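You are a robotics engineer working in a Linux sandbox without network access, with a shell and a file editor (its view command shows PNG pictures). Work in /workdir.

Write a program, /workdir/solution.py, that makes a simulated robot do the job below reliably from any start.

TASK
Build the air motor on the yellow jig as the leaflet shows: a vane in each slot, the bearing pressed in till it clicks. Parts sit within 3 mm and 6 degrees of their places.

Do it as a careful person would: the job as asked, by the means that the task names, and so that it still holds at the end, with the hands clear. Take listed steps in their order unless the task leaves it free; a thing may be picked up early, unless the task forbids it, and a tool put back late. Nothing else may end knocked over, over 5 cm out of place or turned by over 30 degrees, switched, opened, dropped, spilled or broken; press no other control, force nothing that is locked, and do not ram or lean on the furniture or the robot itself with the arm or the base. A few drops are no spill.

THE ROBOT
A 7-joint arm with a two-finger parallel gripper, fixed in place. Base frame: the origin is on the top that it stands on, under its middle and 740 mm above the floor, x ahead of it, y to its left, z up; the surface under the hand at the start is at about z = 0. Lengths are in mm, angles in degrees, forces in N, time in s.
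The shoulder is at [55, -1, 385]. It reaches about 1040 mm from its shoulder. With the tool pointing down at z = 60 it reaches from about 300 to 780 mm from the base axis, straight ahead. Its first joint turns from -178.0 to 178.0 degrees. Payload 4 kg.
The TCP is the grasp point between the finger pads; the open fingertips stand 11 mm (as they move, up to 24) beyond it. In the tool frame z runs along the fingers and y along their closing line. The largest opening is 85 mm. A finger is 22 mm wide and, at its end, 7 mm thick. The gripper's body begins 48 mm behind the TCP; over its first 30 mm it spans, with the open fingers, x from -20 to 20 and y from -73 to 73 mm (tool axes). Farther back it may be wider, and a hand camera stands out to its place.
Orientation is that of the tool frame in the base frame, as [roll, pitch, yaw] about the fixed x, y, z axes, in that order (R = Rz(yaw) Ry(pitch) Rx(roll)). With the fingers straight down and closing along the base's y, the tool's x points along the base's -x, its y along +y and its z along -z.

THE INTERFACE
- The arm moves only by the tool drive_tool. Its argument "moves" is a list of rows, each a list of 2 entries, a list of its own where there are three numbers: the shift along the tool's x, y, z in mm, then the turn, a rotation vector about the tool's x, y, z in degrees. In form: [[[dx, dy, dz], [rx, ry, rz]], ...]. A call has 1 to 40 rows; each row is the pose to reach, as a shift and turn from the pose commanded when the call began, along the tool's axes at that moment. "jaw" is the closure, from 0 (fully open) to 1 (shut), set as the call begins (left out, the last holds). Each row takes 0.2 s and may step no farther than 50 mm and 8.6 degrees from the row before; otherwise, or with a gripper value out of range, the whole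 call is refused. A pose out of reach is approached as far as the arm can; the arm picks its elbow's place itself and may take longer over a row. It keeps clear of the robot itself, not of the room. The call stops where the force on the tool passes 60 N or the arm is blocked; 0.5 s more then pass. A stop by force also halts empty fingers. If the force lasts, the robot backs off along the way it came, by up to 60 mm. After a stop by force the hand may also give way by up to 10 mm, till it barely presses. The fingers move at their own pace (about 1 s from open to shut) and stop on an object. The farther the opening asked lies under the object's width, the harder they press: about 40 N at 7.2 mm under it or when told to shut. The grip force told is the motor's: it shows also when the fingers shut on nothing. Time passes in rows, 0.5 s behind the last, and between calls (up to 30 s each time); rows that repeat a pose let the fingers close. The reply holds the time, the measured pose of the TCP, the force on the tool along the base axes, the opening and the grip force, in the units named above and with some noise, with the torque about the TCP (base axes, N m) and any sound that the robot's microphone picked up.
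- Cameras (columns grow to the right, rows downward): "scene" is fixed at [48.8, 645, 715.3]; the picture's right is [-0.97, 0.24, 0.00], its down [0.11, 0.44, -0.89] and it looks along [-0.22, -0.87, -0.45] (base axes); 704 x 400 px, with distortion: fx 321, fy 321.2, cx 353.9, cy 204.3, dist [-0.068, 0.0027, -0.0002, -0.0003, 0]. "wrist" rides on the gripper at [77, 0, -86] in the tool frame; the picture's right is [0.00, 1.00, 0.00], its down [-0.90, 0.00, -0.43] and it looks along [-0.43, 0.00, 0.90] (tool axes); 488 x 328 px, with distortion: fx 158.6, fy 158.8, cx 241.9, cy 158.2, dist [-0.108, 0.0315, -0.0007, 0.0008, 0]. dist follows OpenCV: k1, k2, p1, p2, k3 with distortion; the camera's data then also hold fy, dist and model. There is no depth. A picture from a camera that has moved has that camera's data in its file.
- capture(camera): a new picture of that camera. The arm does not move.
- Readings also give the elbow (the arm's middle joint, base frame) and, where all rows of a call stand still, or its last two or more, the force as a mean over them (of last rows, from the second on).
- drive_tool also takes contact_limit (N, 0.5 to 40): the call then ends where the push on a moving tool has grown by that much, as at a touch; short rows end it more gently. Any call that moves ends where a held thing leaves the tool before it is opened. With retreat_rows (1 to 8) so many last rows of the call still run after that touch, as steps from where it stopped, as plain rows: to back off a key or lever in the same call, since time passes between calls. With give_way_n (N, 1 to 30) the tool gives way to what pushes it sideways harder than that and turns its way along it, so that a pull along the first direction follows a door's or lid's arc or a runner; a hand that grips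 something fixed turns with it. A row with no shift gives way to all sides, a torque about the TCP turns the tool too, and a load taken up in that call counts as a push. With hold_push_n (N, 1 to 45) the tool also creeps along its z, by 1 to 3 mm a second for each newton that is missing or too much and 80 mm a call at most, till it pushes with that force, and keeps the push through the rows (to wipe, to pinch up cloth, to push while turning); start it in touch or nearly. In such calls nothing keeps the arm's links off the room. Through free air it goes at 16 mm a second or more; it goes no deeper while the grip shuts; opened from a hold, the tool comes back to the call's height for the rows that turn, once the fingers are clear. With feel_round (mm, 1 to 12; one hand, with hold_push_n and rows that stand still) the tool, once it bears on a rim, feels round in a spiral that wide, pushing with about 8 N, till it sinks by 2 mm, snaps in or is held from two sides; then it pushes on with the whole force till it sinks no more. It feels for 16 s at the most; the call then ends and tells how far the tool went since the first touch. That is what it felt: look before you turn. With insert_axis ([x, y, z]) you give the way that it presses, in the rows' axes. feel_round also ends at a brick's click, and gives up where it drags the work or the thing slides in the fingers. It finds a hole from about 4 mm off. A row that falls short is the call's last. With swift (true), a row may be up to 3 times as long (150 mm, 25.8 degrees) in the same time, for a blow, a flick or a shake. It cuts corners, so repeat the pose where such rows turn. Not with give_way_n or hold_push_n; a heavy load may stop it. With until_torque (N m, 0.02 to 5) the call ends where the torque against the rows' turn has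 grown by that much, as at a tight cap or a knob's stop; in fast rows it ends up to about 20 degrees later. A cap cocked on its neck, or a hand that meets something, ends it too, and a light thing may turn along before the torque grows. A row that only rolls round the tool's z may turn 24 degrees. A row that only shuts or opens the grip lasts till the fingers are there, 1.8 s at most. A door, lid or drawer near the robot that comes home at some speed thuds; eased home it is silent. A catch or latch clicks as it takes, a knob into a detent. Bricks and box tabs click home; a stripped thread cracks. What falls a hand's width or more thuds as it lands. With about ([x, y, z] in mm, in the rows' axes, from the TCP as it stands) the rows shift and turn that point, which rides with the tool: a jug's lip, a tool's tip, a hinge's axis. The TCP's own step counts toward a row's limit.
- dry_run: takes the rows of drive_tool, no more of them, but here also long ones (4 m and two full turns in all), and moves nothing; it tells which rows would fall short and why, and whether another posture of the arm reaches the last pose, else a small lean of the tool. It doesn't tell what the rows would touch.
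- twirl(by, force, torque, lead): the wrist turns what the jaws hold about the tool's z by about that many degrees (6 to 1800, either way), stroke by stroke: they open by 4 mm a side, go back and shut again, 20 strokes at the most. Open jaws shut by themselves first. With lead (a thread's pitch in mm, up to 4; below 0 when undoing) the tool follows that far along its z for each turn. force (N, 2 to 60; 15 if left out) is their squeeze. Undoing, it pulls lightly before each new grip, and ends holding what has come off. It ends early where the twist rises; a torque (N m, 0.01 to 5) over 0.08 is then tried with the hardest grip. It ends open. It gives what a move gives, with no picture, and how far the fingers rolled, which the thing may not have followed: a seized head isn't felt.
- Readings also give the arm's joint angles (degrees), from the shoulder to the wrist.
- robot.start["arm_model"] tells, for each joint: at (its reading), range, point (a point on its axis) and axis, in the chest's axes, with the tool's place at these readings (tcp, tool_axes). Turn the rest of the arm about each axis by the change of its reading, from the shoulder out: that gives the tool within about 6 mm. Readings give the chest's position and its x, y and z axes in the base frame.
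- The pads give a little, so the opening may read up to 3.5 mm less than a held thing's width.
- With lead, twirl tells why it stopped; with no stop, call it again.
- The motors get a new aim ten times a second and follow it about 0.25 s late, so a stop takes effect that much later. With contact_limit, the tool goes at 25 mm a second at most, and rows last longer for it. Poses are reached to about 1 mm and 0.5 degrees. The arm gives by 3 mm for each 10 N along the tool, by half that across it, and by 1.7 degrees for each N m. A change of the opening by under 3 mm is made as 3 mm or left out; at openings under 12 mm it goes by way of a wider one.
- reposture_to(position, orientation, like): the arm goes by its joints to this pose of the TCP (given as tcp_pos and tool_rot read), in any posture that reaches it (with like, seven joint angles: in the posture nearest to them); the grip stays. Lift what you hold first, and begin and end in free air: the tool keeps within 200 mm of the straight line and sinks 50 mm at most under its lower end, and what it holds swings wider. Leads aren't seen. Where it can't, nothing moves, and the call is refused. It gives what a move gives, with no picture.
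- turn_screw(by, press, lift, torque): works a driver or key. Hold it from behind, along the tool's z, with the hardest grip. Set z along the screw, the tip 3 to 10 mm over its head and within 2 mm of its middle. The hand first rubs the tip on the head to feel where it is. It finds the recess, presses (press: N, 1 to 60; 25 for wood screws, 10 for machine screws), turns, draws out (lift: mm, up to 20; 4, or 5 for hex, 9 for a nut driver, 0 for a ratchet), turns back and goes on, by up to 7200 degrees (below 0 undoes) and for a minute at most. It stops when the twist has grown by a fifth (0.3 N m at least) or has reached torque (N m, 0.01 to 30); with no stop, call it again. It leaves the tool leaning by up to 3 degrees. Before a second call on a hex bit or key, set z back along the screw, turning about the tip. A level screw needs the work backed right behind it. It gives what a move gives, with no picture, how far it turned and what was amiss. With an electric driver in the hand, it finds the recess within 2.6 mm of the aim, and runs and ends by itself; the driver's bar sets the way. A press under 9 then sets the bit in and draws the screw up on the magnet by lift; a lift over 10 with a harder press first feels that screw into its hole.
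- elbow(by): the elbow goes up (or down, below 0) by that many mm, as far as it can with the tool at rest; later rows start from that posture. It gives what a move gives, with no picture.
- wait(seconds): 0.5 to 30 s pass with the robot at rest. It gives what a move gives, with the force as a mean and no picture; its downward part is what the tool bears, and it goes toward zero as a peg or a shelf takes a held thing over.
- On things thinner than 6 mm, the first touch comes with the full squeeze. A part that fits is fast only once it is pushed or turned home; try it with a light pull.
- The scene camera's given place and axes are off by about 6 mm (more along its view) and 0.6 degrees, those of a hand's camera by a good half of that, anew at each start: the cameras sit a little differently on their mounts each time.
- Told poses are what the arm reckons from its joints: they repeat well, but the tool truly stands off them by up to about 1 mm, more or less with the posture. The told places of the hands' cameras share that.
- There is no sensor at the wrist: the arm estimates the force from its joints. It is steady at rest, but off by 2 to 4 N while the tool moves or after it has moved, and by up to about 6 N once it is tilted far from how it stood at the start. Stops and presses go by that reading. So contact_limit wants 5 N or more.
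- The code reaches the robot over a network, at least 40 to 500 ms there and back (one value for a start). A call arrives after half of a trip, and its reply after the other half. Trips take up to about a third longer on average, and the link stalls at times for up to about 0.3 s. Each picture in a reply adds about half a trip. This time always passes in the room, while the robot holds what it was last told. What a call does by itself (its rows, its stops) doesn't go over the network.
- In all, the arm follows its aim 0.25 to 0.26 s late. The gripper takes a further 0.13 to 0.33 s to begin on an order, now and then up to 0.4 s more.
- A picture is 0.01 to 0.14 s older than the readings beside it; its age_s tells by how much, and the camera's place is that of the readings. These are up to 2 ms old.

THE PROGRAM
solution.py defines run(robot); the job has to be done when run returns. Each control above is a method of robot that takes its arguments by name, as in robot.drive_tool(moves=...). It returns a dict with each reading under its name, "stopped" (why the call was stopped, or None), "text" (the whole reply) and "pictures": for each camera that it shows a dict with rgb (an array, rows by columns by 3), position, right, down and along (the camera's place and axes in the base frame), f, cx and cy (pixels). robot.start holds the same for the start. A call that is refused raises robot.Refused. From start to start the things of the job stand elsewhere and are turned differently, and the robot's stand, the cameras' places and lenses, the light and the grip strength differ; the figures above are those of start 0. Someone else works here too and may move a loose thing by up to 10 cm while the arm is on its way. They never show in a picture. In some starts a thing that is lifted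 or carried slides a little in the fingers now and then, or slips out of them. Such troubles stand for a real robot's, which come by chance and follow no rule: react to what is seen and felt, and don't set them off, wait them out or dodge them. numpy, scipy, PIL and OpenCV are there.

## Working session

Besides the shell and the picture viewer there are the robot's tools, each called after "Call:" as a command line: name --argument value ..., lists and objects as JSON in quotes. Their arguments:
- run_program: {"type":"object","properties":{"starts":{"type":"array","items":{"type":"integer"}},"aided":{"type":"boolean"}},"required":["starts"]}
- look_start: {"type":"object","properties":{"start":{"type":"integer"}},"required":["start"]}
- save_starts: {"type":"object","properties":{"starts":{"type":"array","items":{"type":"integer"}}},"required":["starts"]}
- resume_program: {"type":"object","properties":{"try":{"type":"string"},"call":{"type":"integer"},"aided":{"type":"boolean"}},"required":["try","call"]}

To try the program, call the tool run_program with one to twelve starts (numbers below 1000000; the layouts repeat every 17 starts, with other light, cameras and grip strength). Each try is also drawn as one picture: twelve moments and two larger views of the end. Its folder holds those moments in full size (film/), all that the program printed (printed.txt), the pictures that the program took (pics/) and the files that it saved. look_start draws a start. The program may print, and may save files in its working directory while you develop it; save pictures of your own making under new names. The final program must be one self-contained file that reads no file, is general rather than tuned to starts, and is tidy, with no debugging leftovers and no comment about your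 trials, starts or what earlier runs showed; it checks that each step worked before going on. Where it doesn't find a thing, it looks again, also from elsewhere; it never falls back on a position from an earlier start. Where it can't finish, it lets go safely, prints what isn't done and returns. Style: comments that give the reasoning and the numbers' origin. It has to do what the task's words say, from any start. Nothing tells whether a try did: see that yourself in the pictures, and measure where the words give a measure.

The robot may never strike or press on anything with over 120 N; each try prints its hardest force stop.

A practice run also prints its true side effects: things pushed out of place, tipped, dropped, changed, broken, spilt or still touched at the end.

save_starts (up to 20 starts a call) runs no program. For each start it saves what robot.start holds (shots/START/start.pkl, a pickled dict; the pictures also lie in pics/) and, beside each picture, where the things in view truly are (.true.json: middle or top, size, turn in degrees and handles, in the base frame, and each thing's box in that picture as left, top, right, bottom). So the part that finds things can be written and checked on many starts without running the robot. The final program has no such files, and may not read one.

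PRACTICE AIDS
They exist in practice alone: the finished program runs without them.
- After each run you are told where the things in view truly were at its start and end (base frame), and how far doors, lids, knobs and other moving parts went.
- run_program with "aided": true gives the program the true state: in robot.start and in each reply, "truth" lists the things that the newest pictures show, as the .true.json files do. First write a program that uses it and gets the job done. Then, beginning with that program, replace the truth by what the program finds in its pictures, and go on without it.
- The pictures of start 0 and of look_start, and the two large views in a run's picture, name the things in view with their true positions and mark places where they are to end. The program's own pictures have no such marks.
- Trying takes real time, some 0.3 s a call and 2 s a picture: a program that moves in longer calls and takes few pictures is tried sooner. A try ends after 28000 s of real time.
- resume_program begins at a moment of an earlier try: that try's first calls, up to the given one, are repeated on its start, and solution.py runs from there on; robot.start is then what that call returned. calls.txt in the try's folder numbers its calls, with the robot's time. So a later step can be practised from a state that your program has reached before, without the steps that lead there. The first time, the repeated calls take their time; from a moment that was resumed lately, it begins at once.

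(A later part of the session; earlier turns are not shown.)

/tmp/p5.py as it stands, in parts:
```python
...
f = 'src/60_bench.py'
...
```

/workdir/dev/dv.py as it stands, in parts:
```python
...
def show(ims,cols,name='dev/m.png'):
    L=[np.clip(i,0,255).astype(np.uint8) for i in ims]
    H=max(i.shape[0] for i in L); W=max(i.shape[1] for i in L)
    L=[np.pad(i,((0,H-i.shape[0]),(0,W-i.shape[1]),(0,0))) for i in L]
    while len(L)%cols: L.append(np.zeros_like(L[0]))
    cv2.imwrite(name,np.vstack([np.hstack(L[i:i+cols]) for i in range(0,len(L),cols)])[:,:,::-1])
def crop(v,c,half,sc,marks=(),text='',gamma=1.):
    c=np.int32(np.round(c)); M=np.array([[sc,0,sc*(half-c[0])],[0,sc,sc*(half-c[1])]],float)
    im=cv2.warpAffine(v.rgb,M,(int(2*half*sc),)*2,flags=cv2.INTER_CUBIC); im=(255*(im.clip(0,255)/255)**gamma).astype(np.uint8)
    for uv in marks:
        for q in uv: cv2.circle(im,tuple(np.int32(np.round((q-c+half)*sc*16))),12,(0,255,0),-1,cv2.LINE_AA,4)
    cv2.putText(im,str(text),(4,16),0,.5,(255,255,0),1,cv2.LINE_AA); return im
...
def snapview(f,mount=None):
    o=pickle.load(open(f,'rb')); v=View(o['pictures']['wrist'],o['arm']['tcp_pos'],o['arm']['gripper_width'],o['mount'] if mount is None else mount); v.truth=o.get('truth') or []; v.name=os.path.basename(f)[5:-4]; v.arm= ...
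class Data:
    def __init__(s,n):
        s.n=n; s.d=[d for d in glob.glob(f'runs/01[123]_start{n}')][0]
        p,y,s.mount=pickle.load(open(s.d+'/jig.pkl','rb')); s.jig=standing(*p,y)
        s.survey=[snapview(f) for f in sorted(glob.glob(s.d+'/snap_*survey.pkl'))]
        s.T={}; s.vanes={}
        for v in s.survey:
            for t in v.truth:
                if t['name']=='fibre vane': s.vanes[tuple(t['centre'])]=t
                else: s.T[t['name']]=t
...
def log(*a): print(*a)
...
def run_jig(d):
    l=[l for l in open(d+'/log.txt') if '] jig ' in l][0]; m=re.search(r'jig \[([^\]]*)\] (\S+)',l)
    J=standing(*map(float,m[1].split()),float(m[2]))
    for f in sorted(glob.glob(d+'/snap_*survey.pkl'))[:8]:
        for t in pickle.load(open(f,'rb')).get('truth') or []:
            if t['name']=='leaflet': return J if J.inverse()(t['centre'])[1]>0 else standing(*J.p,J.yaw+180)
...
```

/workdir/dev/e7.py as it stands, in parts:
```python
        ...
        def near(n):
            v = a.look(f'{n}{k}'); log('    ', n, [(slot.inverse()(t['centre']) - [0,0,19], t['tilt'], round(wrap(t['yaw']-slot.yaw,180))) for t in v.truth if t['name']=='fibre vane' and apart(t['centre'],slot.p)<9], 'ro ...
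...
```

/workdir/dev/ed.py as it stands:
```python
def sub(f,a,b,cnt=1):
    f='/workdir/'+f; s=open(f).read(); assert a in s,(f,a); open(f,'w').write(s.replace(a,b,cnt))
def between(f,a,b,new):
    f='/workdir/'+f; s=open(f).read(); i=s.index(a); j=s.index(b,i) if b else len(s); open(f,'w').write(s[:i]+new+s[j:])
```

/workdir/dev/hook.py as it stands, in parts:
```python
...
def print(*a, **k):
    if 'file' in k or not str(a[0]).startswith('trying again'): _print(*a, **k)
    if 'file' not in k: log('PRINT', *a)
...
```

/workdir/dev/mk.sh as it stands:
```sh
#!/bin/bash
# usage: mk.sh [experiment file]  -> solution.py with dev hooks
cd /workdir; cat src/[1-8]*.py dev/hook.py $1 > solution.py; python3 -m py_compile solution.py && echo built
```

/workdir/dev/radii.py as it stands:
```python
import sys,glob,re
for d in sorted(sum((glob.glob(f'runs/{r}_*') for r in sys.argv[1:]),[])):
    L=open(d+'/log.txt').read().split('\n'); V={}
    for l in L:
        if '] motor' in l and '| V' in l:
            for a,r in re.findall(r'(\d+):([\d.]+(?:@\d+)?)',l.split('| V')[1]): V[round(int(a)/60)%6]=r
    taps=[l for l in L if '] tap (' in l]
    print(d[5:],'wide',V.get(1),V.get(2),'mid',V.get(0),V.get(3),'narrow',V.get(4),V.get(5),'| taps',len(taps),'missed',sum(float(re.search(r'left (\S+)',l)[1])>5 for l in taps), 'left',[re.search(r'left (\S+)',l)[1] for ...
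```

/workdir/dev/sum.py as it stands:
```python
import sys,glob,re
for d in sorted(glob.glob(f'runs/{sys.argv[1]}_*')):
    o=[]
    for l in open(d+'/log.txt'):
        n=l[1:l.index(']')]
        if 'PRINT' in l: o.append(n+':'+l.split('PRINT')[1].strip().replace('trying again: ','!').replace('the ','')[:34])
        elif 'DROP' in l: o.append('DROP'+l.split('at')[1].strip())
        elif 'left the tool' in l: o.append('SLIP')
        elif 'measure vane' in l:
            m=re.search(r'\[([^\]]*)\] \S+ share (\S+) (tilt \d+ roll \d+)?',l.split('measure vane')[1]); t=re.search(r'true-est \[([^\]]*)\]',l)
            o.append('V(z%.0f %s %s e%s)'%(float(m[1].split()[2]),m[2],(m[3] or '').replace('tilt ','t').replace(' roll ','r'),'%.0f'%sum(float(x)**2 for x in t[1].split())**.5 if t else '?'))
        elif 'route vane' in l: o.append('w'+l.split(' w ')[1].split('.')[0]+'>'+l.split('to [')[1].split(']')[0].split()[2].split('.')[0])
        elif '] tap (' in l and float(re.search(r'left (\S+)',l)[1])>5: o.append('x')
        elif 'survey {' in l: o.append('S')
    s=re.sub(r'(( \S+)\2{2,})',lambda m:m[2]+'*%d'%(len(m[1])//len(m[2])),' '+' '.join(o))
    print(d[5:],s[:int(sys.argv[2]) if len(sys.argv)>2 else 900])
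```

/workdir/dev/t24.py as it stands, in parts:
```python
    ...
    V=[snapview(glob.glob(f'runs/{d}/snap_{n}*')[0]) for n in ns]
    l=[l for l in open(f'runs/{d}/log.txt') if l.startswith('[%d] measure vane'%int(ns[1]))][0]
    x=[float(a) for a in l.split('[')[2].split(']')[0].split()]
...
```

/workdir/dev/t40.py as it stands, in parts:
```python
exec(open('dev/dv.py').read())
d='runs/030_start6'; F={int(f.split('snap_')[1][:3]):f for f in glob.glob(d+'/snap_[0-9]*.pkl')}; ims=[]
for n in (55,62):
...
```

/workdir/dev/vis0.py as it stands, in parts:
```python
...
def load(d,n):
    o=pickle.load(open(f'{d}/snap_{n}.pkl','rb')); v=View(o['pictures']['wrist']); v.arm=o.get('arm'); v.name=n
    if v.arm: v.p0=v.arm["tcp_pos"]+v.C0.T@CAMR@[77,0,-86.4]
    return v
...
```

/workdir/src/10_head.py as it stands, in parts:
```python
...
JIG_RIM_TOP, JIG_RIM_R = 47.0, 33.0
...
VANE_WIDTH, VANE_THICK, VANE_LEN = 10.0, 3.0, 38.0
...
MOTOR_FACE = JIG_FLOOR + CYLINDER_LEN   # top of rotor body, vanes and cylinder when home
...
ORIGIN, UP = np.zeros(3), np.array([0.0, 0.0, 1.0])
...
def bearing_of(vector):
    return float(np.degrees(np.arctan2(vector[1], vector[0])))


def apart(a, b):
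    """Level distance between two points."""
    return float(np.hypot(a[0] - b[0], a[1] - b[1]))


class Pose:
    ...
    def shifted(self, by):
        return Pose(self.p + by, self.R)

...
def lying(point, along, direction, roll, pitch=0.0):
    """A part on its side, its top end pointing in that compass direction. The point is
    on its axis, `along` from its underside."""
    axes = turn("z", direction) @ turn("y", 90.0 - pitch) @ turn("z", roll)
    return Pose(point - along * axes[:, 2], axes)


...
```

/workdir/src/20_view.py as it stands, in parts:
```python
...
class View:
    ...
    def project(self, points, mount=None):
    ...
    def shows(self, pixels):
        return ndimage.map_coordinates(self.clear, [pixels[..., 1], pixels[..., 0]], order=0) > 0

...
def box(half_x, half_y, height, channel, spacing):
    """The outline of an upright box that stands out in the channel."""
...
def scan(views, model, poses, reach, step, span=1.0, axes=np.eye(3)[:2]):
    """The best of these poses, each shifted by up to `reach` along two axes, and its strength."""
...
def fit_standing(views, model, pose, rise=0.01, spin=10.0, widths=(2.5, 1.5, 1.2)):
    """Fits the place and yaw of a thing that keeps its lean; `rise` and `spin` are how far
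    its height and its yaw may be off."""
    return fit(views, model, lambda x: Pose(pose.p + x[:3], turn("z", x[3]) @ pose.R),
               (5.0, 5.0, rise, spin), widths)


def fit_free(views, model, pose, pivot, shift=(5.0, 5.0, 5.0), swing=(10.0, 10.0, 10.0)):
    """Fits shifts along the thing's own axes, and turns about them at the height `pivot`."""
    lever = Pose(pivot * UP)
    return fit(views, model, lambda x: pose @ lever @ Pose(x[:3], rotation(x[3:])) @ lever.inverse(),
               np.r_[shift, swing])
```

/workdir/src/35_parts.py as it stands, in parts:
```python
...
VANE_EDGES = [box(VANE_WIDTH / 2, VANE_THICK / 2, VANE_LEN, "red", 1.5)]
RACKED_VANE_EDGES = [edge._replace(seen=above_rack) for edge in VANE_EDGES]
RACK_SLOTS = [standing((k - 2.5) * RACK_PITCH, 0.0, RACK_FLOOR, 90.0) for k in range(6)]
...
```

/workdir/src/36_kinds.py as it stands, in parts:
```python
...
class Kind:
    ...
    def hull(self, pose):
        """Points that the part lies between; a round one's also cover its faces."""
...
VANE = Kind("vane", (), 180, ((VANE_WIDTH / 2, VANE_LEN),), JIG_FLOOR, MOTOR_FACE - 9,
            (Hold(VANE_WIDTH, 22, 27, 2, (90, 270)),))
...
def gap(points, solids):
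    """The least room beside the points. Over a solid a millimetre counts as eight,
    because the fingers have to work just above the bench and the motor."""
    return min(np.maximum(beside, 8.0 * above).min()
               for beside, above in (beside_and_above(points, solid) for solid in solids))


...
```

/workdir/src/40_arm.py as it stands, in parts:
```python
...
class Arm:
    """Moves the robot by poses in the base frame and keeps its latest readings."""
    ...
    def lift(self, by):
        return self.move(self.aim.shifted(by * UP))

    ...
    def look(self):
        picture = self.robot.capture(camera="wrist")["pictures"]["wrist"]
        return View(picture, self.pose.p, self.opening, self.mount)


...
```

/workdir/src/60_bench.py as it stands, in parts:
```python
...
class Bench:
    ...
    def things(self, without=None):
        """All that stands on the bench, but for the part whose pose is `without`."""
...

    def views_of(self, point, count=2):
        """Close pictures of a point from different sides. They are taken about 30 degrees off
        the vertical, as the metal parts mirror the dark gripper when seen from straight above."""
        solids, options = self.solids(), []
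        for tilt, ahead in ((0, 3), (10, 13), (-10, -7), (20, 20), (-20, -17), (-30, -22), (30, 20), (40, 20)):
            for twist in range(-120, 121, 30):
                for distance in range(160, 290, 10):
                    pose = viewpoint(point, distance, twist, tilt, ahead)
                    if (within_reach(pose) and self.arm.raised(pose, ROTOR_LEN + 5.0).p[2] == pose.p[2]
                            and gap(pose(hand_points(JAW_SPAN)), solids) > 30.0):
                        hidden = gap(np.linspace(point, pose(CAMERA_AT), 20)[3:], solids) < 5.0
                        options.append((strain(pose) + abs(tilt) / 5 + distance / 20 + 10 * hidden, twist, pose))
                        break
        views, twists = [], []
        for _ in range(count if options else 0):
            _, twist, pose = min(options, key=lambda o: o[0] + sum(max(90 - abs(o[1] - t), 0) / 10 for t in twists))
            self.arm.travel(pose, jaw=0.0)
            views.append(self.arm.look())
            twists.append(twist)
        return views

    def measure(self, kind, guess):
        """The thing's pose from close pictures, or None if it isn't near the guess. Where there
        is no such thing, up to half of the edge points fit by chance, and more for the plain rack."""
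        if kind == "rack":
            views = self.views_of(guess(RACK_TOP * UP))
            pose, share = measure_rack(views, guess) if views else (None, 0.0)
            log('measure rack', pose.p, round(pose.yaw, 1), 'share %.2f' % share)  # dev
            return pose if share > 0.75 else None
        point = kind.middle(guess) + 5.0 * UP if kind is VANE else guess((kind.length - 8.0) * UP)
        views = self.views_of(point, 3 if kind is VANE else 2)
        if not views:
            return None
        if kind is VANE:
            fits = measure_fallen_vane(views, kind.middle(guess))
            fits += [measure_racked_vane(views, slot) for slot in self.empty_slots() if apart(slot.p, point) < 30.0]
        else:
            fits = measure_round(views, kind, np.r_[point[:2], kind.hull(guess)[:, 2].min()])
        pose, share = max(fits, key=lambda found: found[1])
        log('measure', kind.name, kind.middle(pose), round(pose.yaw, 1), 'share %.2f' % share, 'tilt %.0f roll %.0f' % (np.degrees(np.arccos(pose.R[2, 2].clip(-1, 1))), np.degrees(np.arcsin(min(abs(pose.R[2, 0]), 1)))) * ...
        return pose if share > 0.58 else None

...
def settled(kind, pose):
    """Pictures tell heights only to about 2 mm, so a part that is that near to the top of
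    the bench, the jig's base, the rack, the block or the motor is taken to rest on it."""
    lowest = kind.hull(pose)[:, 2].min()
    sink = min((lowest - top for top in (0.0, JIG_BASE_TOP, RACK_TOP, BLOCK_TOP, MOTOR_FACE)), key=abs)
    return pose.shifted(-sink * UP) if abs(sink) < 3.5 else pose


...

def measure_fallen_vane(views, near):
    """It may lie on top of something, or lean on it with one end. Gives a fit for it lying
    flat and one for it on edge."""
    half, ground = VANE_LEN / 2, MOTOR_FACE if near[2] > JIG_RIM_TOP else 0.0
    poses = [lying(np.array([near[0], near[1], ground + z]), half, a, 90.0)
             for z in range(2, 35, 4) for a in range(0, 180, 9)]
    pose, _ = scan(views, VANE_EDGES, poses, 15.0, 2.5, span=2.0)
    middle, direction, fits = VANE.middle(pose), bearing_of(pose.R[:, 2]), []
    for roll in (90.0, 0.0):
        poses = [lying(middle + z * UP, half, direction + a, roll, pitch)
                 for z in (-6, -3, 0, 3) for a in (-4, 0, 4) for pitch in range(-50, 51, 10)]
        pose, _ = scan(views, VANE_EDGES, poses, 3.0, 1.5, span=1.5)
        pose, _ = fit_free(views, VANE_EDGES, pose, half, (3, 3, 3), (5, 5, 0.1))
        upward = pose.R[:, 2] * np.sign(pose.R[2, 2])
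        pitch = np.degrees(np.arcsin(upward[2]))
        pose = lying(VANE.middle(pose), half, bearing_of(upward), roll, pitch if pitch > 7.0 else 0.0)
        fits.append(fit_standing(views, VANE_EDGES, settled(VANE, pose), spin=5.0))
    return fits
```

View /workdir/dev/m.png

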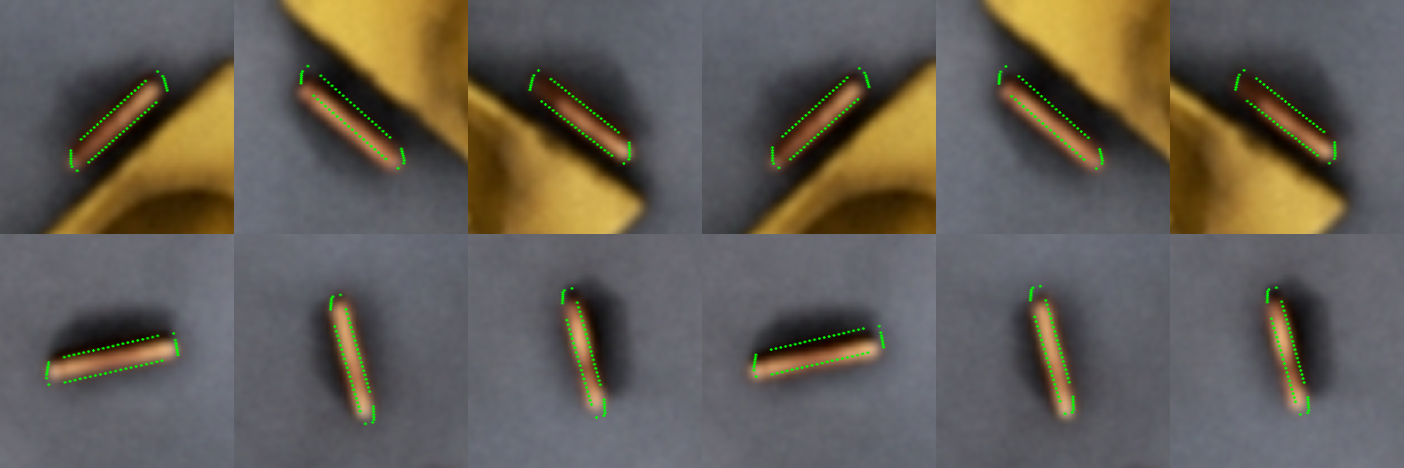

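```bash
cd /workdir && cat > /tmp/p4.py <<'EOF'
exec(open('dev/ed.py').read())
B='src/60_bench.py'; P='src/35_parts.py'
sub(P,'''RACKED_VANE_EDGES =''','''# On edge, a vane's sides may be in shadow, so that only the strip on top shows.
VANE_STRIP_EDGES = [edge._replace(points=edge.points - [VANE_WIDTH / 2 - 0.75, 0, 0])
                    for edge in [box(0.75, VANE_THICK / 2, VANE_LEN, "red", 1.5)]]
RACKED_VANE_EDGES =''')
between(B,'''def measure_fallen_vane''',None,'''def measure_fallen_vane(views, near):
    """It may lie on top of something, or lean on it with one end. Gives fits for it lying
    flat and for it standing on edge."""
    half, ground = VANE_LEN / 2, MOTOR_FACE if near[2] > JIG_RIM_TOP else 0.0
    poses = [lying(np.array([near[0], near[1], ground + z]), half, a, 90.0)
             for z in range(2, 35, 4) for a in range(0, 180, 9)]
    pose, _ = scan(views, VANE_EDGES, poses, 15.0, 2.5, span=2.0)
    middle, direction, fits = VANE.middle(pose), bearing_of(pose.R[:, 2]), []
    for roll, edges in ((90.0, VANE_EDGES), (0.0, VANE_EDGES), (0.0, VANE_STRIP_EDGES)):
        poses = [lying(middle + z * UP, half, direction + a, roll, pitch)
                 for z in (-6, -3, 0, 3) for a in (-4, 0, 4) for pitch in range(-50, 51, 10)]
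        pose, _ = scan(views, edges, poses, 3.0, 1.5, span=1.5)
        pose, _ = fit_free(views, edges, pose, half, (3, 3, 3), (5, 5, 0.1))
        upward = pose.R[:, 2] * np.sign(pose.R[2, 2])
        pitch = np.degrees(np.arcsin(upward[2]))
        pose = lying(VANE.middle(pose), half, bearing_of(upward), roll, pitch if pitch > 7.0 else 0.0)
        fits.append(fit_standing(views, edges, settled(VANE, pose), spin=5.0))
    return fits
''')
EOF
python3 /tmp/p4.py; cat > dev/t39.py <<'EOF'
exec(open('dev/dv.py').read())
# all logged fallen-vane measurements, again
from multiprocessing import Pool
C=[]
for d in sorted(glob.glob('runs/02[1-9]_*')+glob.glob('runs/03*')):
    if not os.path.exists(d+'/log.txt'): continue
    F={int(f.split('snap_')[1][:3]):f for f in glob.glob(d+'/snap_[0-9]*.pkl')}; k=0
    for l in open(d+'/log.txt'):
        if '] measure vane' not in l: continue
        n=int(l[1:l.index(']')]); m=re.search(r'vane \[([^\]]*)\] \S+ share (\S+)',l)
        if m and float(m[2])>.55 and k<3 and 'tilt' in l.split('|')[0] and all('views_of' in F[j] for j in (n-2,n-1,n)): k+=1; C.append((d,[F[n-2],F[n-1],F[n]],np.array(m[1].split(),float)))
def go(c):
    d,fs,p=c; V=[snapview(f) for f in fs]
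    T=[t for v in V for t in v.truth if t['name']=='fibre vane' and apart(t['centre'],p)<10]
    fits=measure_fallen_vane(V,p+[3,-3,0])
    return '%s true %s | '%(d[5:],(T[0]['centre'][2],T[0]['tilt']) if T else '?')+'  '.join('z%.1f %.2f'%(VANE.middle(q)[2],s) for q,s in fits)
for r in Pool(2).map(go,C): print(r)
EOF
time python3 dev/t39.py
```

```text
023_start10 true (2.0, 90) | z1.5 0.83  z5.0 0.45  z-1.0 0.54
023_start10 true (2.0, 90) | z1.5 0.65  z1.0 0.54  z-0.2 0.54
023_start10 true (2.0, 90) | z1.5 0.67  z5.0 0.55  z5.0 0.36
023_start11 true (2.0, 90) | z1.5 0.96  z-2.8 0.42  z-1.4 0.42
023_start12 true (2.0, 90) | z1.5 0.83  z5.0 0.54  z-1.2 0.54
023_start12 true (2.0, 90) | z1.5 0.79  z5.0 0.55  z-0.9 0.54
023_start12 true (2.0, 90) | z1.5 0.83  z5.0 0.56  z-1.0 0.54
023_start13 true (5.0, 90) | z1.5 0.33  z5.0 0.71  z5.0 0.56
023_start13 true (5.0, 90) | z9.5 0.39  z5.0 0.73  z5.0 0.54
023_start13 true (5.0, 90) | z1.5 0.35  z5.0 0.73  z5.0 0.56
023_start14 true (2.0, 90) | z1.5 0.95  z5.0 0.42  z-1.1 0.25
023_start14 true (2.0, 90) | z1.5 0.92  z0.1 0.42  z-0.8 0.54
023_start14 true (2.0, 90) | z1.5 0.90  z10.0 0.43  z-0.3 0.55
023_start15 true (5.0, 90) | z9.5 0.46  z5.0 0.64  z5.0 0.49
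023_start15 true (5.0, 90) | z5.9 0.39  z5.0 0.72  z5.0 0.57
023_start15 true (5.0, 90) | z4.2 0.45  z5.0 0.76  z0.4 0.58
023_start16 true (6.0, 99) | z5.1 0.90  z7.9 0.46  z2.5 0.27
023_start16 true (6.0, 99) | z5.1 0.90  z6.3 0.30  z2.5 0.55
023_start16 true (6.0, 99) | z4.7 0.85  z9.7 0.51  z2.1 0.54
028_start17 true (2.0, 90) | z1.5 0.98  z-2.9 0.61  z-1.3 0.55
028_start17 true ? | z-3.3 0.09  z-3.1 0.08  z-3.7 0.07
028_start17 true ? | z29.0 0.62  z26.6 0.64  z31.7 0.52
030_start6 true (10.0, 90) | z9.5 0.89  z13.0 0.40  z5.0 0.23
030_start6 true (5.0, 90) | z1.5 0.48  z5.0 0.60  z5.0 0.49
030_start6 true (5.0, 90) | z9.5 0.49  z9.5 0.76  z5.0 0.53
real	0m25.581s
user	0m37.512s
sys	0m0.282s
```

```bash
cd /workdir && cat > /tmp/p5.py <<'EOF'
exec(open('dev/ed.py').read())
B='src/60_bench.py'; P='src/35_parts.py'
between(P,'''# On edge, a vane's sides''','''RACKED_VANE_EDGES =''','')
between(B,'''def measure_fallen_vane''',None,'''def measure_fallen_vane(views, near, things):
    """It may lie on top of one of the things, or lean on it with one end. Gives a fit for it
    lying flat and one for it on edge."""
    half, ground = VANE_LEN / 2, MOTOR_FACE if near[2] > JIG_RIM_TOP else 0.0
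    poses = [lying(np.array([near[0], near[1], ground + z]), half, a, 90.0)
             for z in range(2, 35, 4) for a in range(0, 180, 9)]
    pose, _ = scan(views, VANE_EDGES, poses, 15.0, 2.5, span=2.0)
    middle, direction, fits = VANE.middle(pose), bearing_of(pose.R[:, 2]), []
    for roll in (90.0, 0.0):
        poses = [lying(middle + z * UP, half, direction + a, roll, pitch)
                 for z in (-6, -3, 0, 3) for a in (-4, 0, 4) for pitch in range(-50, 51, 10)]
        pose, _ = scan(views, VANE_EDGES, poses, 3.0, 1.5, span=1.5)
        pose, _ = fit_free(views, VANE_EDGES, pose, half, (3, 3, 3), (5, 5, 0.1))
        upward = pose.R[:, 2] * np.sign(pose.R[2, 2])
        pitch = np.degrees(np.arcsin(upward[2]))
        # With nothing near to hold it up it lies on the bench, though shadow may hide its lower part.
        alone = gap(pose(np.linspace(ORIGIN, VANE_LEN * UP, 9)) * (1, 1, 0), things) > 8.0
        pose = lying(VANE.middle(pose), half, bearing_of(upward), roll, 0.0 if alone or pitch < 7.0 else pitch)
        pose = pose.shifted(-VANE.hull(pose)[:, 2].min() * UP) if alone else settled(VANE, pose)
        fits.append(fit_standing(views, VANE_EDGES, pose, spin=5.0))
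    return fits
''')
sub(B,"measure_fallen_vane(views, kind.middle(guess))","measure_fallen_vane(views, kind.middle(guess), self.things())")
EOF
python3 /tmp/p5.py; dev/mk.sh
```

```text
built
```

Call:
run_program --starts '[17,1,3,15,0,2,5,7]' --aided true

```text
start 17: the program ran to its end; ended at 707 s after 270 calls; force stops 0; side effects: none; picture: runs/032_start17/film.png
truly, at the start (base frame, mm): slotted rotor middle [591.0, -326.0, 38.0], turned -67.0 degrees; motor cylinder middle [387.0, -353.0, 19.0], turned 144.0 degrees; end plate middle [528.0, -187.0, 8.0], turned -117.0 degrees; rotor bearing middle [443.0, -565.0, 4.0], turned -164.0 degrees; rotor block middle [354.0, -71.0, 15.0], turned -45.0 degrees
truly, at the end (base frame, mm): slotted rotor middle [453.0, -254.0, 58.0], turned 14.0 degrees; motor cylinder middle [452.0, -254.0, 61.0], turned -45.0 degrees; end plate middle [453.0, -255.0, 88.0], turned -44.0 degrees; rotor bearing middle [453.0, -255.0, 92.0], turned -146.0 degrees; rotor block middle [354.0, -71.0, 15.0], turned -45.0 degrees; leaflet middle [705.0, -115.0, 133.0], turned -41.0 degrees; vane rack middle [611.0, -471.0, 10.0], turned -48.0 degrees
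The motor is built.

start 1: the program ran to its end; ended at 689 s after 303 calls; force stops 0; side effects: none; picture: runs/032_start1/film.png
truly, at the start (base frame, mm): slotted rotor middle [381.0, -291.0, 38.0], turned -26.0 degrees; motor cylinder middle [483.0, 52.0, 19.0], turned -14.0 degrees; fibre vane middle [565.0, -343.0, 25.0], turned 73.0 degrees; fibre vane middle [599.0, -354.0, 25.0], turned 73.0 degrees; fibre vane middle [634.0, -364.0, 25.0], turned 73.0 degrees; fibre vane middle [668.0, -374.0, 25.0], turned 73.0 degrees; fibre vane middle [703.0, -384.0, 25.0], turned 73.0 degrees; fibre vane middle [737.0, -395.0, 25.0], turned 73.0 degrees; end plate middle [542.0, -484.0, 8.0], turned 125.0 degrees; rotor bearing middle [483.0, -285.0, 4.0], turned -175.0 degrees; leaflet middle [755.0, 3.0, 133.0], turned -45.0 degrees; rotor block middle [354.0, 0.0, 15.0], turned -45.0 degrees
truly, at the end (base frame, mm): slotted rotor middle [453.0, -184.0, 58.0], turned 76.0 degrees; motor cylinder middle [452.0, -184.0, 61.0], turned -45.0 degrees; end plate middle [453.0, -184.0, 88.0], turned -44.0 degrees; rotor bearing middle [453.0, -184.0, 92.0], turned -145.0 degrees; rotor block middle [354.0, 0.0, 15.0], turned -45.0 degrees; vane rack middle [651.0, -369.0, 10.0], turned -17.0 degrees; leaflet middle [755.0, 3.0, 133.0], turned -45.0 degrees
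The motor is built.

start 3: the program ran to its end; ended at 702 s after 286 calls; force stops 0; side effects: none; picture: runs/032_start3/film.png
truly, at the start (base frame, mm): slotted rotor middle [104.0, -249.0, 38.0], turned 101.0 degrees; motor cylinder middle [16.0, -390.0, 19.0], turned 179.0 degrees; fibre vane middle [216.0, -632.0, 25.0], turned -9.0 degrees; fibre vane middle [210.0, -667.0, 25.0], turned -9.0 degrees; fibre vane middle [205.0, -703.0, 25.0], turned -9.0 degrees; fibre vane middle [199.0, -738.0, 25.0], turned -9.0 degrees; fibre vane middle [193.0, -774.0, 25.0], turned -9.0 degrees; fibre vane middle [187.0, -809.0, 25.0], turned -9.0 degrees; end plate middle [288.0, -408.0, 8.0], turned -165.0 degrees; rotor bearing middle [102.0, -344.0, 4.0], turned 78.0 degrees; rotor block middle [200.0, -250.0, 15.0], turned -90.0 degrees; leaflet middle [484.0, -460.0, 133.0], turned -91.0 degrees; vane rack middle [202.0, -720.0, 10.0], turned -99.0 degrees
truly, at the end (base frame, mm): slotted rotor middle [140.0, -450.0, 58.0], turned 150.0 degrees; motor cylinder middle [140.0, -450.0, 61.0], turned -89.0 degrees; end plate middle [140.0, -450.0, 88.0], turned -90.0 degrees; rotor bearing middle [140.0, -450.0, 92.0], turned 115.0 degrees; rotor block middle [200.0, -250.0, 15.0], turned -90.0 degrees; vane rack middle [202.0, -720.0, 10.0], turned -99.0 degrees; leaflet middle [484.0, -460.0, 133.0], turned -91.0 degrees
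The motor is built.

start 15: the program ran to its end; ended at 619 s after 247 calls; force stops 0; side effects: none; picture: runs/032_start15/film.png
truly, at the start (base frame, mm): slotted rotor middle [303.0, 390.0, 38.0], turned -64.0 degrees; motor cylinder middle [468.0, 94.0, 19.0], turned 133.0 degrees; fibre vane middle [472.0, 189.0, 25.0], turned 115.0 degrees; fibre vane middle [504.0, 205.0, 25.0], turned 115.0 degrees; fibre vane middle [537.0, 220.0, 25.0], turned 115.0 degrees; fibre vane middle [570.0, 235.0, 25.0], turned 115.0 degrees; end plate middle [637.0, 565.0, 8.0], turned -26.0 degrees; rotor bearing middle [270.0, 325.0, 4.0], turned -164.0 degrees; vane rack middle [553.0, 227.0, 10.0], turned 25.0 degrees
truly, at the end (base frame, mm): slotted rotor middle [361.0, 276.0, 58.0], turned 45.0 degrees; motor cylinder middle [361.0, 276.0, 61.0], turned 45.0 degrees; end plate middle [361.0, 276.0, 88.0], turned 45.0 degrees; rotor bearing middle [361.0, 276.0, 92.0], turned 155.0 degrees; vane rack middle [553.0, 227.0, 10.0], turned 25.0 degrees; rotor block middle [177.0, 177.0, 15.0], turned 45.0 degrees; leaflet middle [123.0, 521.0, 133.0], turned 44.0 degrees
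The motor is built.

start 0: the program ran to its end; ended at 621 s after 263 calls; force stops 0; side effects: none; picture: runs/032_start0/film.png
truly, at the start (base frame, mm): slotted rotor middle [591.0, -326.0, 38.0], turned -67.0 degrees; motor cylinder middle [387.0, -353.0, 19.0], turned 144.0 degrees; end plate middle [528.0, -187.0, 8.0], turned -117.0 degrees; rotor bearing middle [443.0, -565.0, 4.0], turned -164.0 degrees
truly, at the end (base frame, mm): slotted rotor middle [453.0, -254.0, 58.0], turned 15.0 degrees; motor cylinder middle [453.0, -255.0, 61.0], turned -46.0 degrees; end plate middle [453.0, -254.0, 88.0], turned -45.0 degrees; rotor bearing middle [453.0, -254.0, 92.0], turned -136.0 degrees; rotor block middle [354.0, -71.0, 15.0], turned -45.0 degrees; leaflet middle [705.0, -115.0, 133.0], turned -41.0 degrees; vane rack middle [611.0, -472.0, 10.0], turned -49.0 degrees
The motor is built.

start 2: the program ran to its end; ended at 501 s after 226 calls; force stops 0; side effects: none; picture: runs/032_start2/film.png
truly, at the start (base frame, mm): slotted rotor middle [335.0, -153.0, 46.0], turned 58.0 degrees; motor cylinder middle [251.0, -203.0, 19.0], turned 54.0 degrees; fibre vane middle [545.0, -257.0, 25.0], turned 46.0 degrees; fibre vane middle [571.0, -282.0, 25.0], turned 46.0 degrees; fibre vane middle [597.0, -307.0, 25.0], turned 46.0 degrees; fibre vane middle [623.0, -332.0, 25.0], turned 46.0 degrees; fibre vane middle [649.0, -357.0, 25.0], turned 46.0 degrees; end plate middle [366.0, -316.0, 8.0], turned 174.0 degrees; rotor bearing middle [533.0, -64.0, 4.0], turned -141.0 degrees; vane rack middle [584.0, -295.0, 10.0], turned -44.0 degrees
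truly, at the end (base frame, mm): slotted rotor middle [382.0, -184.0, 58.0], turned 135.0 degrees; motor cylinder middle [382.0, -184.0, 61.0], turned -45.0 degrees; end plate middle [382.0, -184.0, 88.0], turned -44.0 degrees; rotor bearing middle [382.0, -184.0, 92.0], turned 180.0 degrees; rotor block middle [283.0, 0.0, 15.0], turned -45.0 degrees; vane rack middle [584.0, -295.0, 10.0], turned -44.0 degrees; leaflet middle [538.0, 120.0, 133.0], turned -43.0 degrees
The motor is built.

start 5: the program ran to its end; ended at 693 s after 281 calls; force stops 0; side effects: none; picture: runs/032_start5/film.png
truly, at the start (base frame, mm): slotted rotor middle [326.0, -293.0, 38.0], turned 115.0 degrees; motor cylinder middle [469.0, -137.0, 19.0], turned 68.0 degrees; fibre vane middle [523.0, -403.0, 25.0], turned 70.0 degrees; fibre vane middle [557.0, -415.0, 25.0], turned 70.0 degrees; fibre vane middle [590.0, -428.0, 25.0], turned 70.0 degrees; fibre vane middle [624.0, -440.0, 25.0], turned 70.0 degrees; fibre vane middle [658.0, -453.0, 25.0], turned 70.0 degrees; fibre vane middle [692.0, -465.0, 25.0], turned 70.0 degrees; end plate middle [360.0, -382.0, 8.0], turned 68.0 degrees; rotor bearing middle [638.0, -315.0, 4.0], turned 116.0 degrees; leaflet middle [730.0, -142.0, 133.0], turned -49.0 degrees; rotor block middle [354.0, -71.0, 15.0], turned -45.0 degrees
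truly, at the end (base frame, mm): slotted rotor middle [453.0, -255.0, 58.0], turned 15.0 degrees; motor cylinder middle [453.0, -255.0, 61.0], turned -45.0 degrees; end plate middle [453.0, -255.0, 88.0], turned -45.0 degrees; rotor bearing middle [453.0, -255.0, 92.0], turned 112.0 degrees; rotor block middle [354.0, -71.0, 15.0], turned -45.0 degrees; vane rack middle [607.0, -434.0, 10.0], turned -20.0 degrees; leaflet middle [730.0, -142.0, 133.0], turned -49.0 degrees
The motor is built.

start 7: the program ran to its end; ended at 642 s after 264 calls; force stops 0; side effects: none; picture: runs/032_start7/film.png
truly, at the start (base frame, mm): slotted rotor middle [524.0, -175.0, 38.0], turned 174.0 degrees; motor cylinder middle [238.0, -251.0, 19.0], turned 65.0 degrees; end plate middle [362.0, -421.0, 8.0], turned 121.0 degrees; rotor bearing middle [572.0, -283.0, 4.0], turned -173.0 degrees; vane rack middle [635.0, -431.0, 10.0], turned -20.0 degrees; leaflet middle [736.0, -155.0, 133.0], turned -43.0 degrees; rotor block middle [354.0, -71.0, 15.0], turned -45.0 degrees
truly, at the end (base frame, mm): slotted rotor middle [453.0, -255.0, 58.0], turned -105.0 degrees; motor cylinder middle [452.0, -255.0, 61.0], turned -46.0 degrees; end plate middle [453.0, -255.0, 88.0], turned -47.0 degrees; rotor bearing middle [453.0, -255.0, 92.0], turned 172.0 degrees; rotor block middle [354.0, -71.0, 15.0], turned -45.0 degrees; leaflet middle [736.0, -155.0, 133.0], turned -43.0 degrees; vane rack middle [634.0, -431.0, 10.0], turned -20.0 degrees
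The motor is built.
```

```bash
cd /workdir; python3 dev/sum.py 032 && python3 dev/radii.py 032; for f in $(grep -lE "\] turn -?[0-9]" runs/032*/log.txt); do echo $f; grep -E "\] (turn -?[0-9]|motor)" $f | grep -B1 -A1 "] turn" | sed 's/share.*litter//' | cut -c1-190 | head -14; done; grep -h "set_in" runs/032*/log.txt | awk '$6>2.4' | cut -c1-100; grep -hE "measure (rotor|cyl|end|bear)" runs/032*/log.txt | grep -o "measure [a-z]*.*share [0-9.]*" | awk '$NF<0.7' | cut -c1-100
```

```text
032_start0  S w3>51*3 w10>6 V(z25 0.90  e0) w3>51 w10>71 w10>71 70:The motor is built.
032_start1  S w3>51*4 w10>71 w10>71 SLIP 55:!stopped in row 19: held thing lef S 81:The motor is built.
032_start15  S w3>51*5 x w3>51 66:The motor is built.
032_start17  S w3>51*3 w10>6 V(z25 0.93  e1) w3>51 w10>71 w10>71 69:The motor is built.
032_start2  S w3>51*4 w10>71 w10>71 62:The motor is built.
032_start3  S w3>51 w3>51 SLIP 34:!stopped in row 4: held thing left V(z25 1.04  e0) w3>51 w3>51 w10>6 V(z25 1.04  e0) w3>51 w10>71 w10>71 76:The motor is built.
032_start5  S w3>51 x w3>51*3 w10>6 V(z25 0.90  e1) w3>51 w10>71 73:The motor is built.
032_start7  S w3>51*3 w10>6 V(z25 1.00  e1) w3>51 w10>71 w10>71 69:The motor is built.
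032_start0 wide 13.3 13.3 mid 12.7 13.5 narrow 13.6 13.3 | taps 7 missed 0 left []
032_start1 wide 13.6 13.3 mid 14.9 12.7 narrow 12.4 14.3 | taps 6 missed 0 left []
032_start15 wide 13.3 13.6 mid 12.7 12.7 narrow 12.4 13.3 | taps 7 missed 1 left []
032_start17 wide 13.3 12.4 mid 13.5 12.7 narrow 12.6 14.6 | taps 7 missed 0 left []
032_start2 wide 12.4 12.4 mid 12.7 12.7 narrow 14.3 13.6 | taps 6 missed 0 left []
032_start3 wide 13.0 12.5 mid 13.0 14.0 narrow 12.5 13.0 | taps 7 missed 0 left []
032_start5 wide 13.6 15.3 mid 12.7 12.7 narrow 13.3 13.6 | taps 8 missed 1 left []
032_start7 wide 13.3 12.6 mid 14.1 12.7 narrow 12.6 13.3 | taps 7 missed 0 left []
runs/032_start15/log.txt
[36] motor [-0.2 -0.4] yaw 1.3  0 ['61:12.5', '121:15.5'] | V 60:12.6 122:16.3
[36] turn -181 w 9.7 err [0.2 0.  0. ] F [1.0, -0.5, 0.0] [-0.04, 0.07, 0.14]
[38] motor [-0.1  0.1] yaw 8.9  0 ['248:13.5', '308:13.0'] | V 250:13.0 308:13.2
[38] turn -9 w 9.7 err [-0.3 -0.1 -0.6] F [1.4, -0.8, -0.8] [0.1, 0.05, 0.28]
[40] motor [ 0.2 -0.2] yaw -0.4  0 ['239:13.5', '299:13.0'] | V 240:13.3 300:13.6
runs/032_start5/log.txt
[32] motor [ 0.7 -0.5] yaw -1.6  0 ['118:16.0'] | V 121:16.5
[32] turn -178 w 9.6 err [-0.1 -0.7  0.5] F [-0.8, -1.3, 2.3] [0.11, 0.21, -0.07]
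[34] motor [ 0.7 -0.5] yaw 8.6  0 ['308:13.5'] | V 305:13.2
[34] turn -9 w 9.6 err [ 0.5 -0.8  0.3] F [-0.3, -0.7, 1.8] [0.04, 0.01, -0.07]
[36] motor [ 0.7 -0.4] yaw -0.0  0 ['299:13.5'] | V 297:13.6
[63] set_in end plate 0 left 0.4 err [-0.1 -0.4] F [-1.3, 0.1, 4.2]
[74] set_in end plate 0 left 0.5 err [ 0.8 -0. ] F [1.0, -1.7, 0.5]
[24] set_in cylinder 0 left 10.4 err [0.2 0.1] F [0.4, 0.0, -2.0]
[59] set_in end plate 0 left 0.9 err [-0.1 -0.3] F [-0.9, -1.0, 0.8]
[62] set_in end plate 0 left 0.4 err [-0.   0.4] F [-1.5, 0.9, 0.5]
[55] set_in end plate 0 left 0.1 err [ 0.6 -0.1] F [-0.9, -0.8, -2.4]
[69] set_in end plate 0 left 0.5 err [-0.3 -0.3] F [0.6, 2.7, 2.3]
[66] set_in end plate 0 left 0.6 err [ 0.1 -0.2] F [-1.3, -0.1, 3.4]
[62] set_in end plate 0 left 0.2 err [ 0.8 -0.5] F [1.1, -0.5, -1.3]
measure rotor [ 590.4 -326.7   38. ] 53.4 share 0.63
measure end plate [ 455.6 -188.7   89.6] 52.8 share 0.29
measure end plate [ 449.6 -194.2  108.4] 68.5 share 0.26
measure end plate [ 534.8 -486.8   15.5] 130.0 share 0.01
```

```bash
cd /workdir && awk '/capture/{n++} n==32' runs/028_start17/calls.txt | head; grep -h "jig \[" runs/028_start17/log.txt runs/032_start17/log.txt runs/032_start0/log.txt; grep -h "measure rack" runs/028_start17/log.txt | head -2; cat > dev/e15.py <<'EOF'
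def show_v(a, tag):
    v = a.look(tag)
    V = [t for t in v.truth if t['name'] == 'fibre vane' and apart(t['centre'], a.pose.p) < 25]
    print(tag, 'tcp', a.pose.p, 'w', a.opening, 'G', a.reply['grasp_force'], 'F', a.reply['wrist_force'], [(t['centre'], t['yaw'], t['tilt']) for t in V], (a.reply['stopped'] or '')[:40])
def run(robot):
    a = Arm(robot); print(a.pose.R[:, 0])
    show_v(a, 'shut')
    for k in range(5):
        a.lift(8); show_v(a, 'up%d' % k)
EOF
dev/mk.sh dev/e15.py
```

```text
83 179.6 s capture
84 182.5 s drive_tool
85 186.3 s drive_tool
86 188.0 s drive_tool
87 189.7 s drive_tool
88 191.1 s drive_tool
89 192.6 s drive_tool
90 197.4 s drive_tool
[8] jig [ 452.  -254.8    0. ] 135.1 mount [-2.9  0.3 -5.3 -0.3 -0.1 -0.4] share 0.96
[8] jig [ 452.1 -254.8    0. ] 135.2 mount [-3.2  0.4 -5.4 -0.3 -0.1 -0.4] share 0.95
[9] jig [ 452.6 -254.4    0. ] 135.0 mount [-4.9 -1.3  8.2  0.1 -0.1 -0.3] share 0.91
[32] measure rack [ 611.1 -473.1   -0. ] 131.2 share 0.96
[36] measure rack [ 612.6 -475.1   -0. ] 131.4 share 0.96
built
```

Call:
resume_program --try "028_start17" --call 87 --aided true

```text
start 17: the program ran to its end; ended at 199 s after 11 calls; force stops 0; side effects: none; picture: runs/033_start17/film.png
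truly, at the start (base frame, mm): slotted rotor middle [591.0, -326.0, 38.0], turned -67.0 degrees; motor cylinder middle [387.0, -353.0, 19.0], turned 144.0 degrees; end plate middle [528.0, -187.0, 8.0], turned -117.0 degrees; rotor bearing middle [443.0, -565.0, 4.0], turned -164.0 degrees; rotor block middle [354.0, -71.0, 15.0], turned -45.0 degrees
truly, at the end (base frame, mm): slotted rotor middle [453.0, -254.0, 58.0], turned 15.0 degrees; motor cylinder middle [453.0, -255.0, 61.0], turned -45.0 degrees; fibre vane middle [554.0, -408.0, 25.0], turned 41.0 degrees; fibre vane middle [578.0, -433.0, 25.0], turned 41.0 degrees; fibre vane middle [602.0, -460.0, 25.0], turned 41.0 degrees; fibre vane middle [625.0, -487.0, 25.0], turned 41.0 degrees; fibre vane middle [649.0, -514.0, 25.0], turned 41.0 degrees; fibre vane middle [673.0, -541.0, 25.0], turned 41.0 degrees; end plate middle [528.0, -187.0, 8.0], turned -117.0 degrees; rotor bearing middle [443.0, -565.0, 4.0], turned -164.0 degrees; vane rack middle [613.0, -474.0, 10.0], turned -49.0 degrees; leaflet middle [705.0, -115.0, 133.0], turned -41.0 degrees; rotor block middle [354.0, -71.0, 15.0], turned -45.0 degrees
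[ 0.8  0.6 -0. ]
shut tcp [ 553.3 -394.3  108.4] w 0.0 G 34.0 F [0.8, 0.5, 0.2] [([554.0, -408.0, 25.0], 41.0, 6)] stopped in row 4: the held thing left th
up0 tcp [ 552.9 -394.6  116.7] w 0.0 G 34.1 F [1.5, 1.0, -1.9] [([554.0, -408.0, 25.0], 41.0, 6)] 
up1 tcp [ 553.1 -394.7  124.5] w 0.0 G 34.0 F [-0.5, 1.7, 0.0] [([554.0, -408.0, 25.0], 41.0, 6)] 
up2 tcp [ 553.6 -393.8  132.6] w 0.0 G 33.8 F [0.5, 1.0, -0.5] [([554.0, -408.0, 25.0], 41.0, 6)] 
up3 tcp [ 553.4 -394.   140.3] w 0.0 G 34.3 F [-0.9, 0.6, 0.1] [([554.0, -408.0, 25.0], 41.0, 6)] 
up4 tcp [ 553.3 -394.1  148.2] w 0.0 G 34.1 F [-1.3, 1.4, -1.6] [([554.0, -408.0, 25.0], 41.0, 6)]
```

Call:
resume_program --try "028_start17" --call 86 --aided true

```text
start 17: the program ran to its end; ended at 198 s after 11 calls; force stops 0; side effects: none; picture: runs/034_start17/film.png
truly, at the start (base frame, mm): slotted rotor middle [591.0, -326.0, 38.0], turned -67.0 degrees; motor cylinder middle [387.0, -353.0, 19.0], turned 144.0 degrees; end plate middle [528.0, -187.0, 8.0], turned -117.0 degrees; rotor bearing middle [443.0, -565.0, 4.0], turned -164.0 degrees; rotor block middle [354.0, -71.0, 15.0], turned -45.0 degrees
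truly, at the end (base frame, mm): slotted rotor middle [453.0, -254.0, 58.0], turned 15.0 degrees; motor cylinder middle [453.0, -255.0, 61.0], turned -45.0 degrees; fibre vane middle [554.0, -407.0, 25.0], turned 41.0 degrees; fibre vane middle [578.0, -434.0, 25.0], turned 41.0 degrees; fibre vane middle [602.0, -461.0, 25.0], turned 41.0 degrees; fibre vane middle [626.0, -488.0, 25.0], turned 41.0 degrees; fibre vane middle [650.0, -515.0, 25.0], turned 41.0 degrees; fibre vane middle [673.0, -542.0, 25.0], turned 41.0 degrees; end plate middle [528.0, -187.0, 8.0], turned -117.0 degrees; rotor bearing middle [443.0, -565.0, 4.0], turned -164.0 degrees; vane rack middle [614.0, -474.0, 10.0], turned -49.0 degrees; leaflet middle [705.0, -115.0, 133.0], turned -41.0 degrees; rotor block middle [354.0, -71.0, 15.0], turned -45.0 degrees
[ 0.8  0.7 -0. ]
shut tcp [ 556.5 -401.1   63.8] w 2.8 G 36.8 F [0.1, 2.1, 0.6] [([553.0, -405.0, 25.0], 41.0, 1)] 
up0 tcp [ 556.7 -401.5   72. ] w 0.0 G 34.0 F [0.3, 1.0, -1.1] [([554.0, -407.0, 25.0], 41.0, 0)] stopped in row 2: the held thing left th
up1 tcp [ 556.7 -401.8   80. ] w 0.0 G 34.1 F [0.2, 0.5, 0.2] [([554.0, -407.0, 25.0], 41.0, 0)] 
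up2 tcp [ 556.4 -401.5   87.7] w 0.0 G 34.0 F [0.6, 1.0, 0.8] [([554.0, -407.0, 25.0], 41.0, 0)] 
up3 tcp [ 556.3 -401.4   96.1] w 0.0 G 34.6 F [0.5, 1.1, -0.2] [([554.0, -407.0, 25.0], 41.0, 0)] 
up4 tcp [ 556.6 -402.2  104.3] w 0.0 G 34.7 F [0.7, 1.4, 1.4] [([554.0, -407.0, 25.0], 41.0, 0)]
```

```bash
cd /workdir && cat > dev/t41.py <<'EOF'
exec(open('dev/dv.py').read())
ims=[]
for n in ('shut','up0'):
    v=snapview(f'runs/034_start17/snap_{n}.pkl',np.array([-2.9,0.3,-5.3,-0.3,-0.1,-0.4])); ims.append(crop(v,v.project(v.tool([0,0,22.])),45,7,gamma=.6))
show(ims,2)
EOF
python3 dev/t41.py; grep -E "route vane|take:|shut|measure rack" runs/032_start17/log.txt | sed -n '5,20p' | cut -c1-120; python3 - <<'EOF'
import pickle,glob
for f in sorted(glob.glob('/workdir/runs/028_start17/snap_03[12]*.pkl')):
    print([(t['name'][:9],t['centre'],t['yaw']) for t in pickle.load(open(f,'rb'))['truth'] if 'vane' in t['name']])
EOF
```

```text
[30] measure rack [ 611.1 -472.9    0. ] 131.6 share 0.99
[30] route vane w 3.0 14.0 to [ 455.2 -242.5   51.8] [(82, 0), (-74, 0)]
[30] take: left -0.3 err [-0.   0.8 -0.3] F [0.4, 1.2, 1.4]
[30]   shut 3.1
[34] measure rack [ 611.3 -473.3    0. ] 131.5 share 0.98
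[34] route vane w 3.0 14.0 to [ 463.9 -251.3   51.8] [(81, 0), (47, 0)]
[34] take: left -0.4 err [-0.9  0.8 -0.4] F [-1.0, 0.6, -0.5]
[34]   shut 3.1
[38] measure rack [ 610.5 -473.1    0. ] 131.1 share 0.92
[38] route vane w 3.0 14.0 to [ 460.9 -263.7   51.8] [(81, 0), (-10, 0)]
[38] take: left -0.6 err [-0.8  1.2 -0.6] F [0.5, 1.4, 0.4]
[38]   shut 3.1
[42] measure rack [ 610.7 -472.6    0. ] 131.5 share 0.99
[42] route vane w 10.0 22 to [ 598.8 -459.1    6. ] [(-8, 10), (-8, 10)]
[42] take: left -0.2 err [-0.2  0.8 -0.2] F [0.6, 2.1, 1.1]
[42]   shut 9.9
[('fibre van', [576.0, -432.0, 25.0], 41.0), ('fibre van', [600.0, -459.0, 25.0], 41.0), ('fibre van', [624.0, -486.0, 25.0], 41.0), ('fibre van', [648.0, -513.0, 25.0], 41.0), ('fibre van', [672.0, -540.0, 25.0], 41.0), ('vane rack', [612.0, -472.0, 10.0], -49.0)]
[('fibre van', [552.0, -405.0, 25.0], 41.0), ('fibre van', [576.0, -432.0, 25.0], 41.0), ('fibre van', [600.0, -459.0, 25.0], 41.0), ('fibre van', [624.0, -486.0, 25.0], 41.0), ('fibre van', [648.0, -513.0, 25.0], 41.0), ('fibre van', [672.0, -540.0, 25.0], 41.0), ('vane rack', [612.0, -472.0, 10.0], -49.0)]
```

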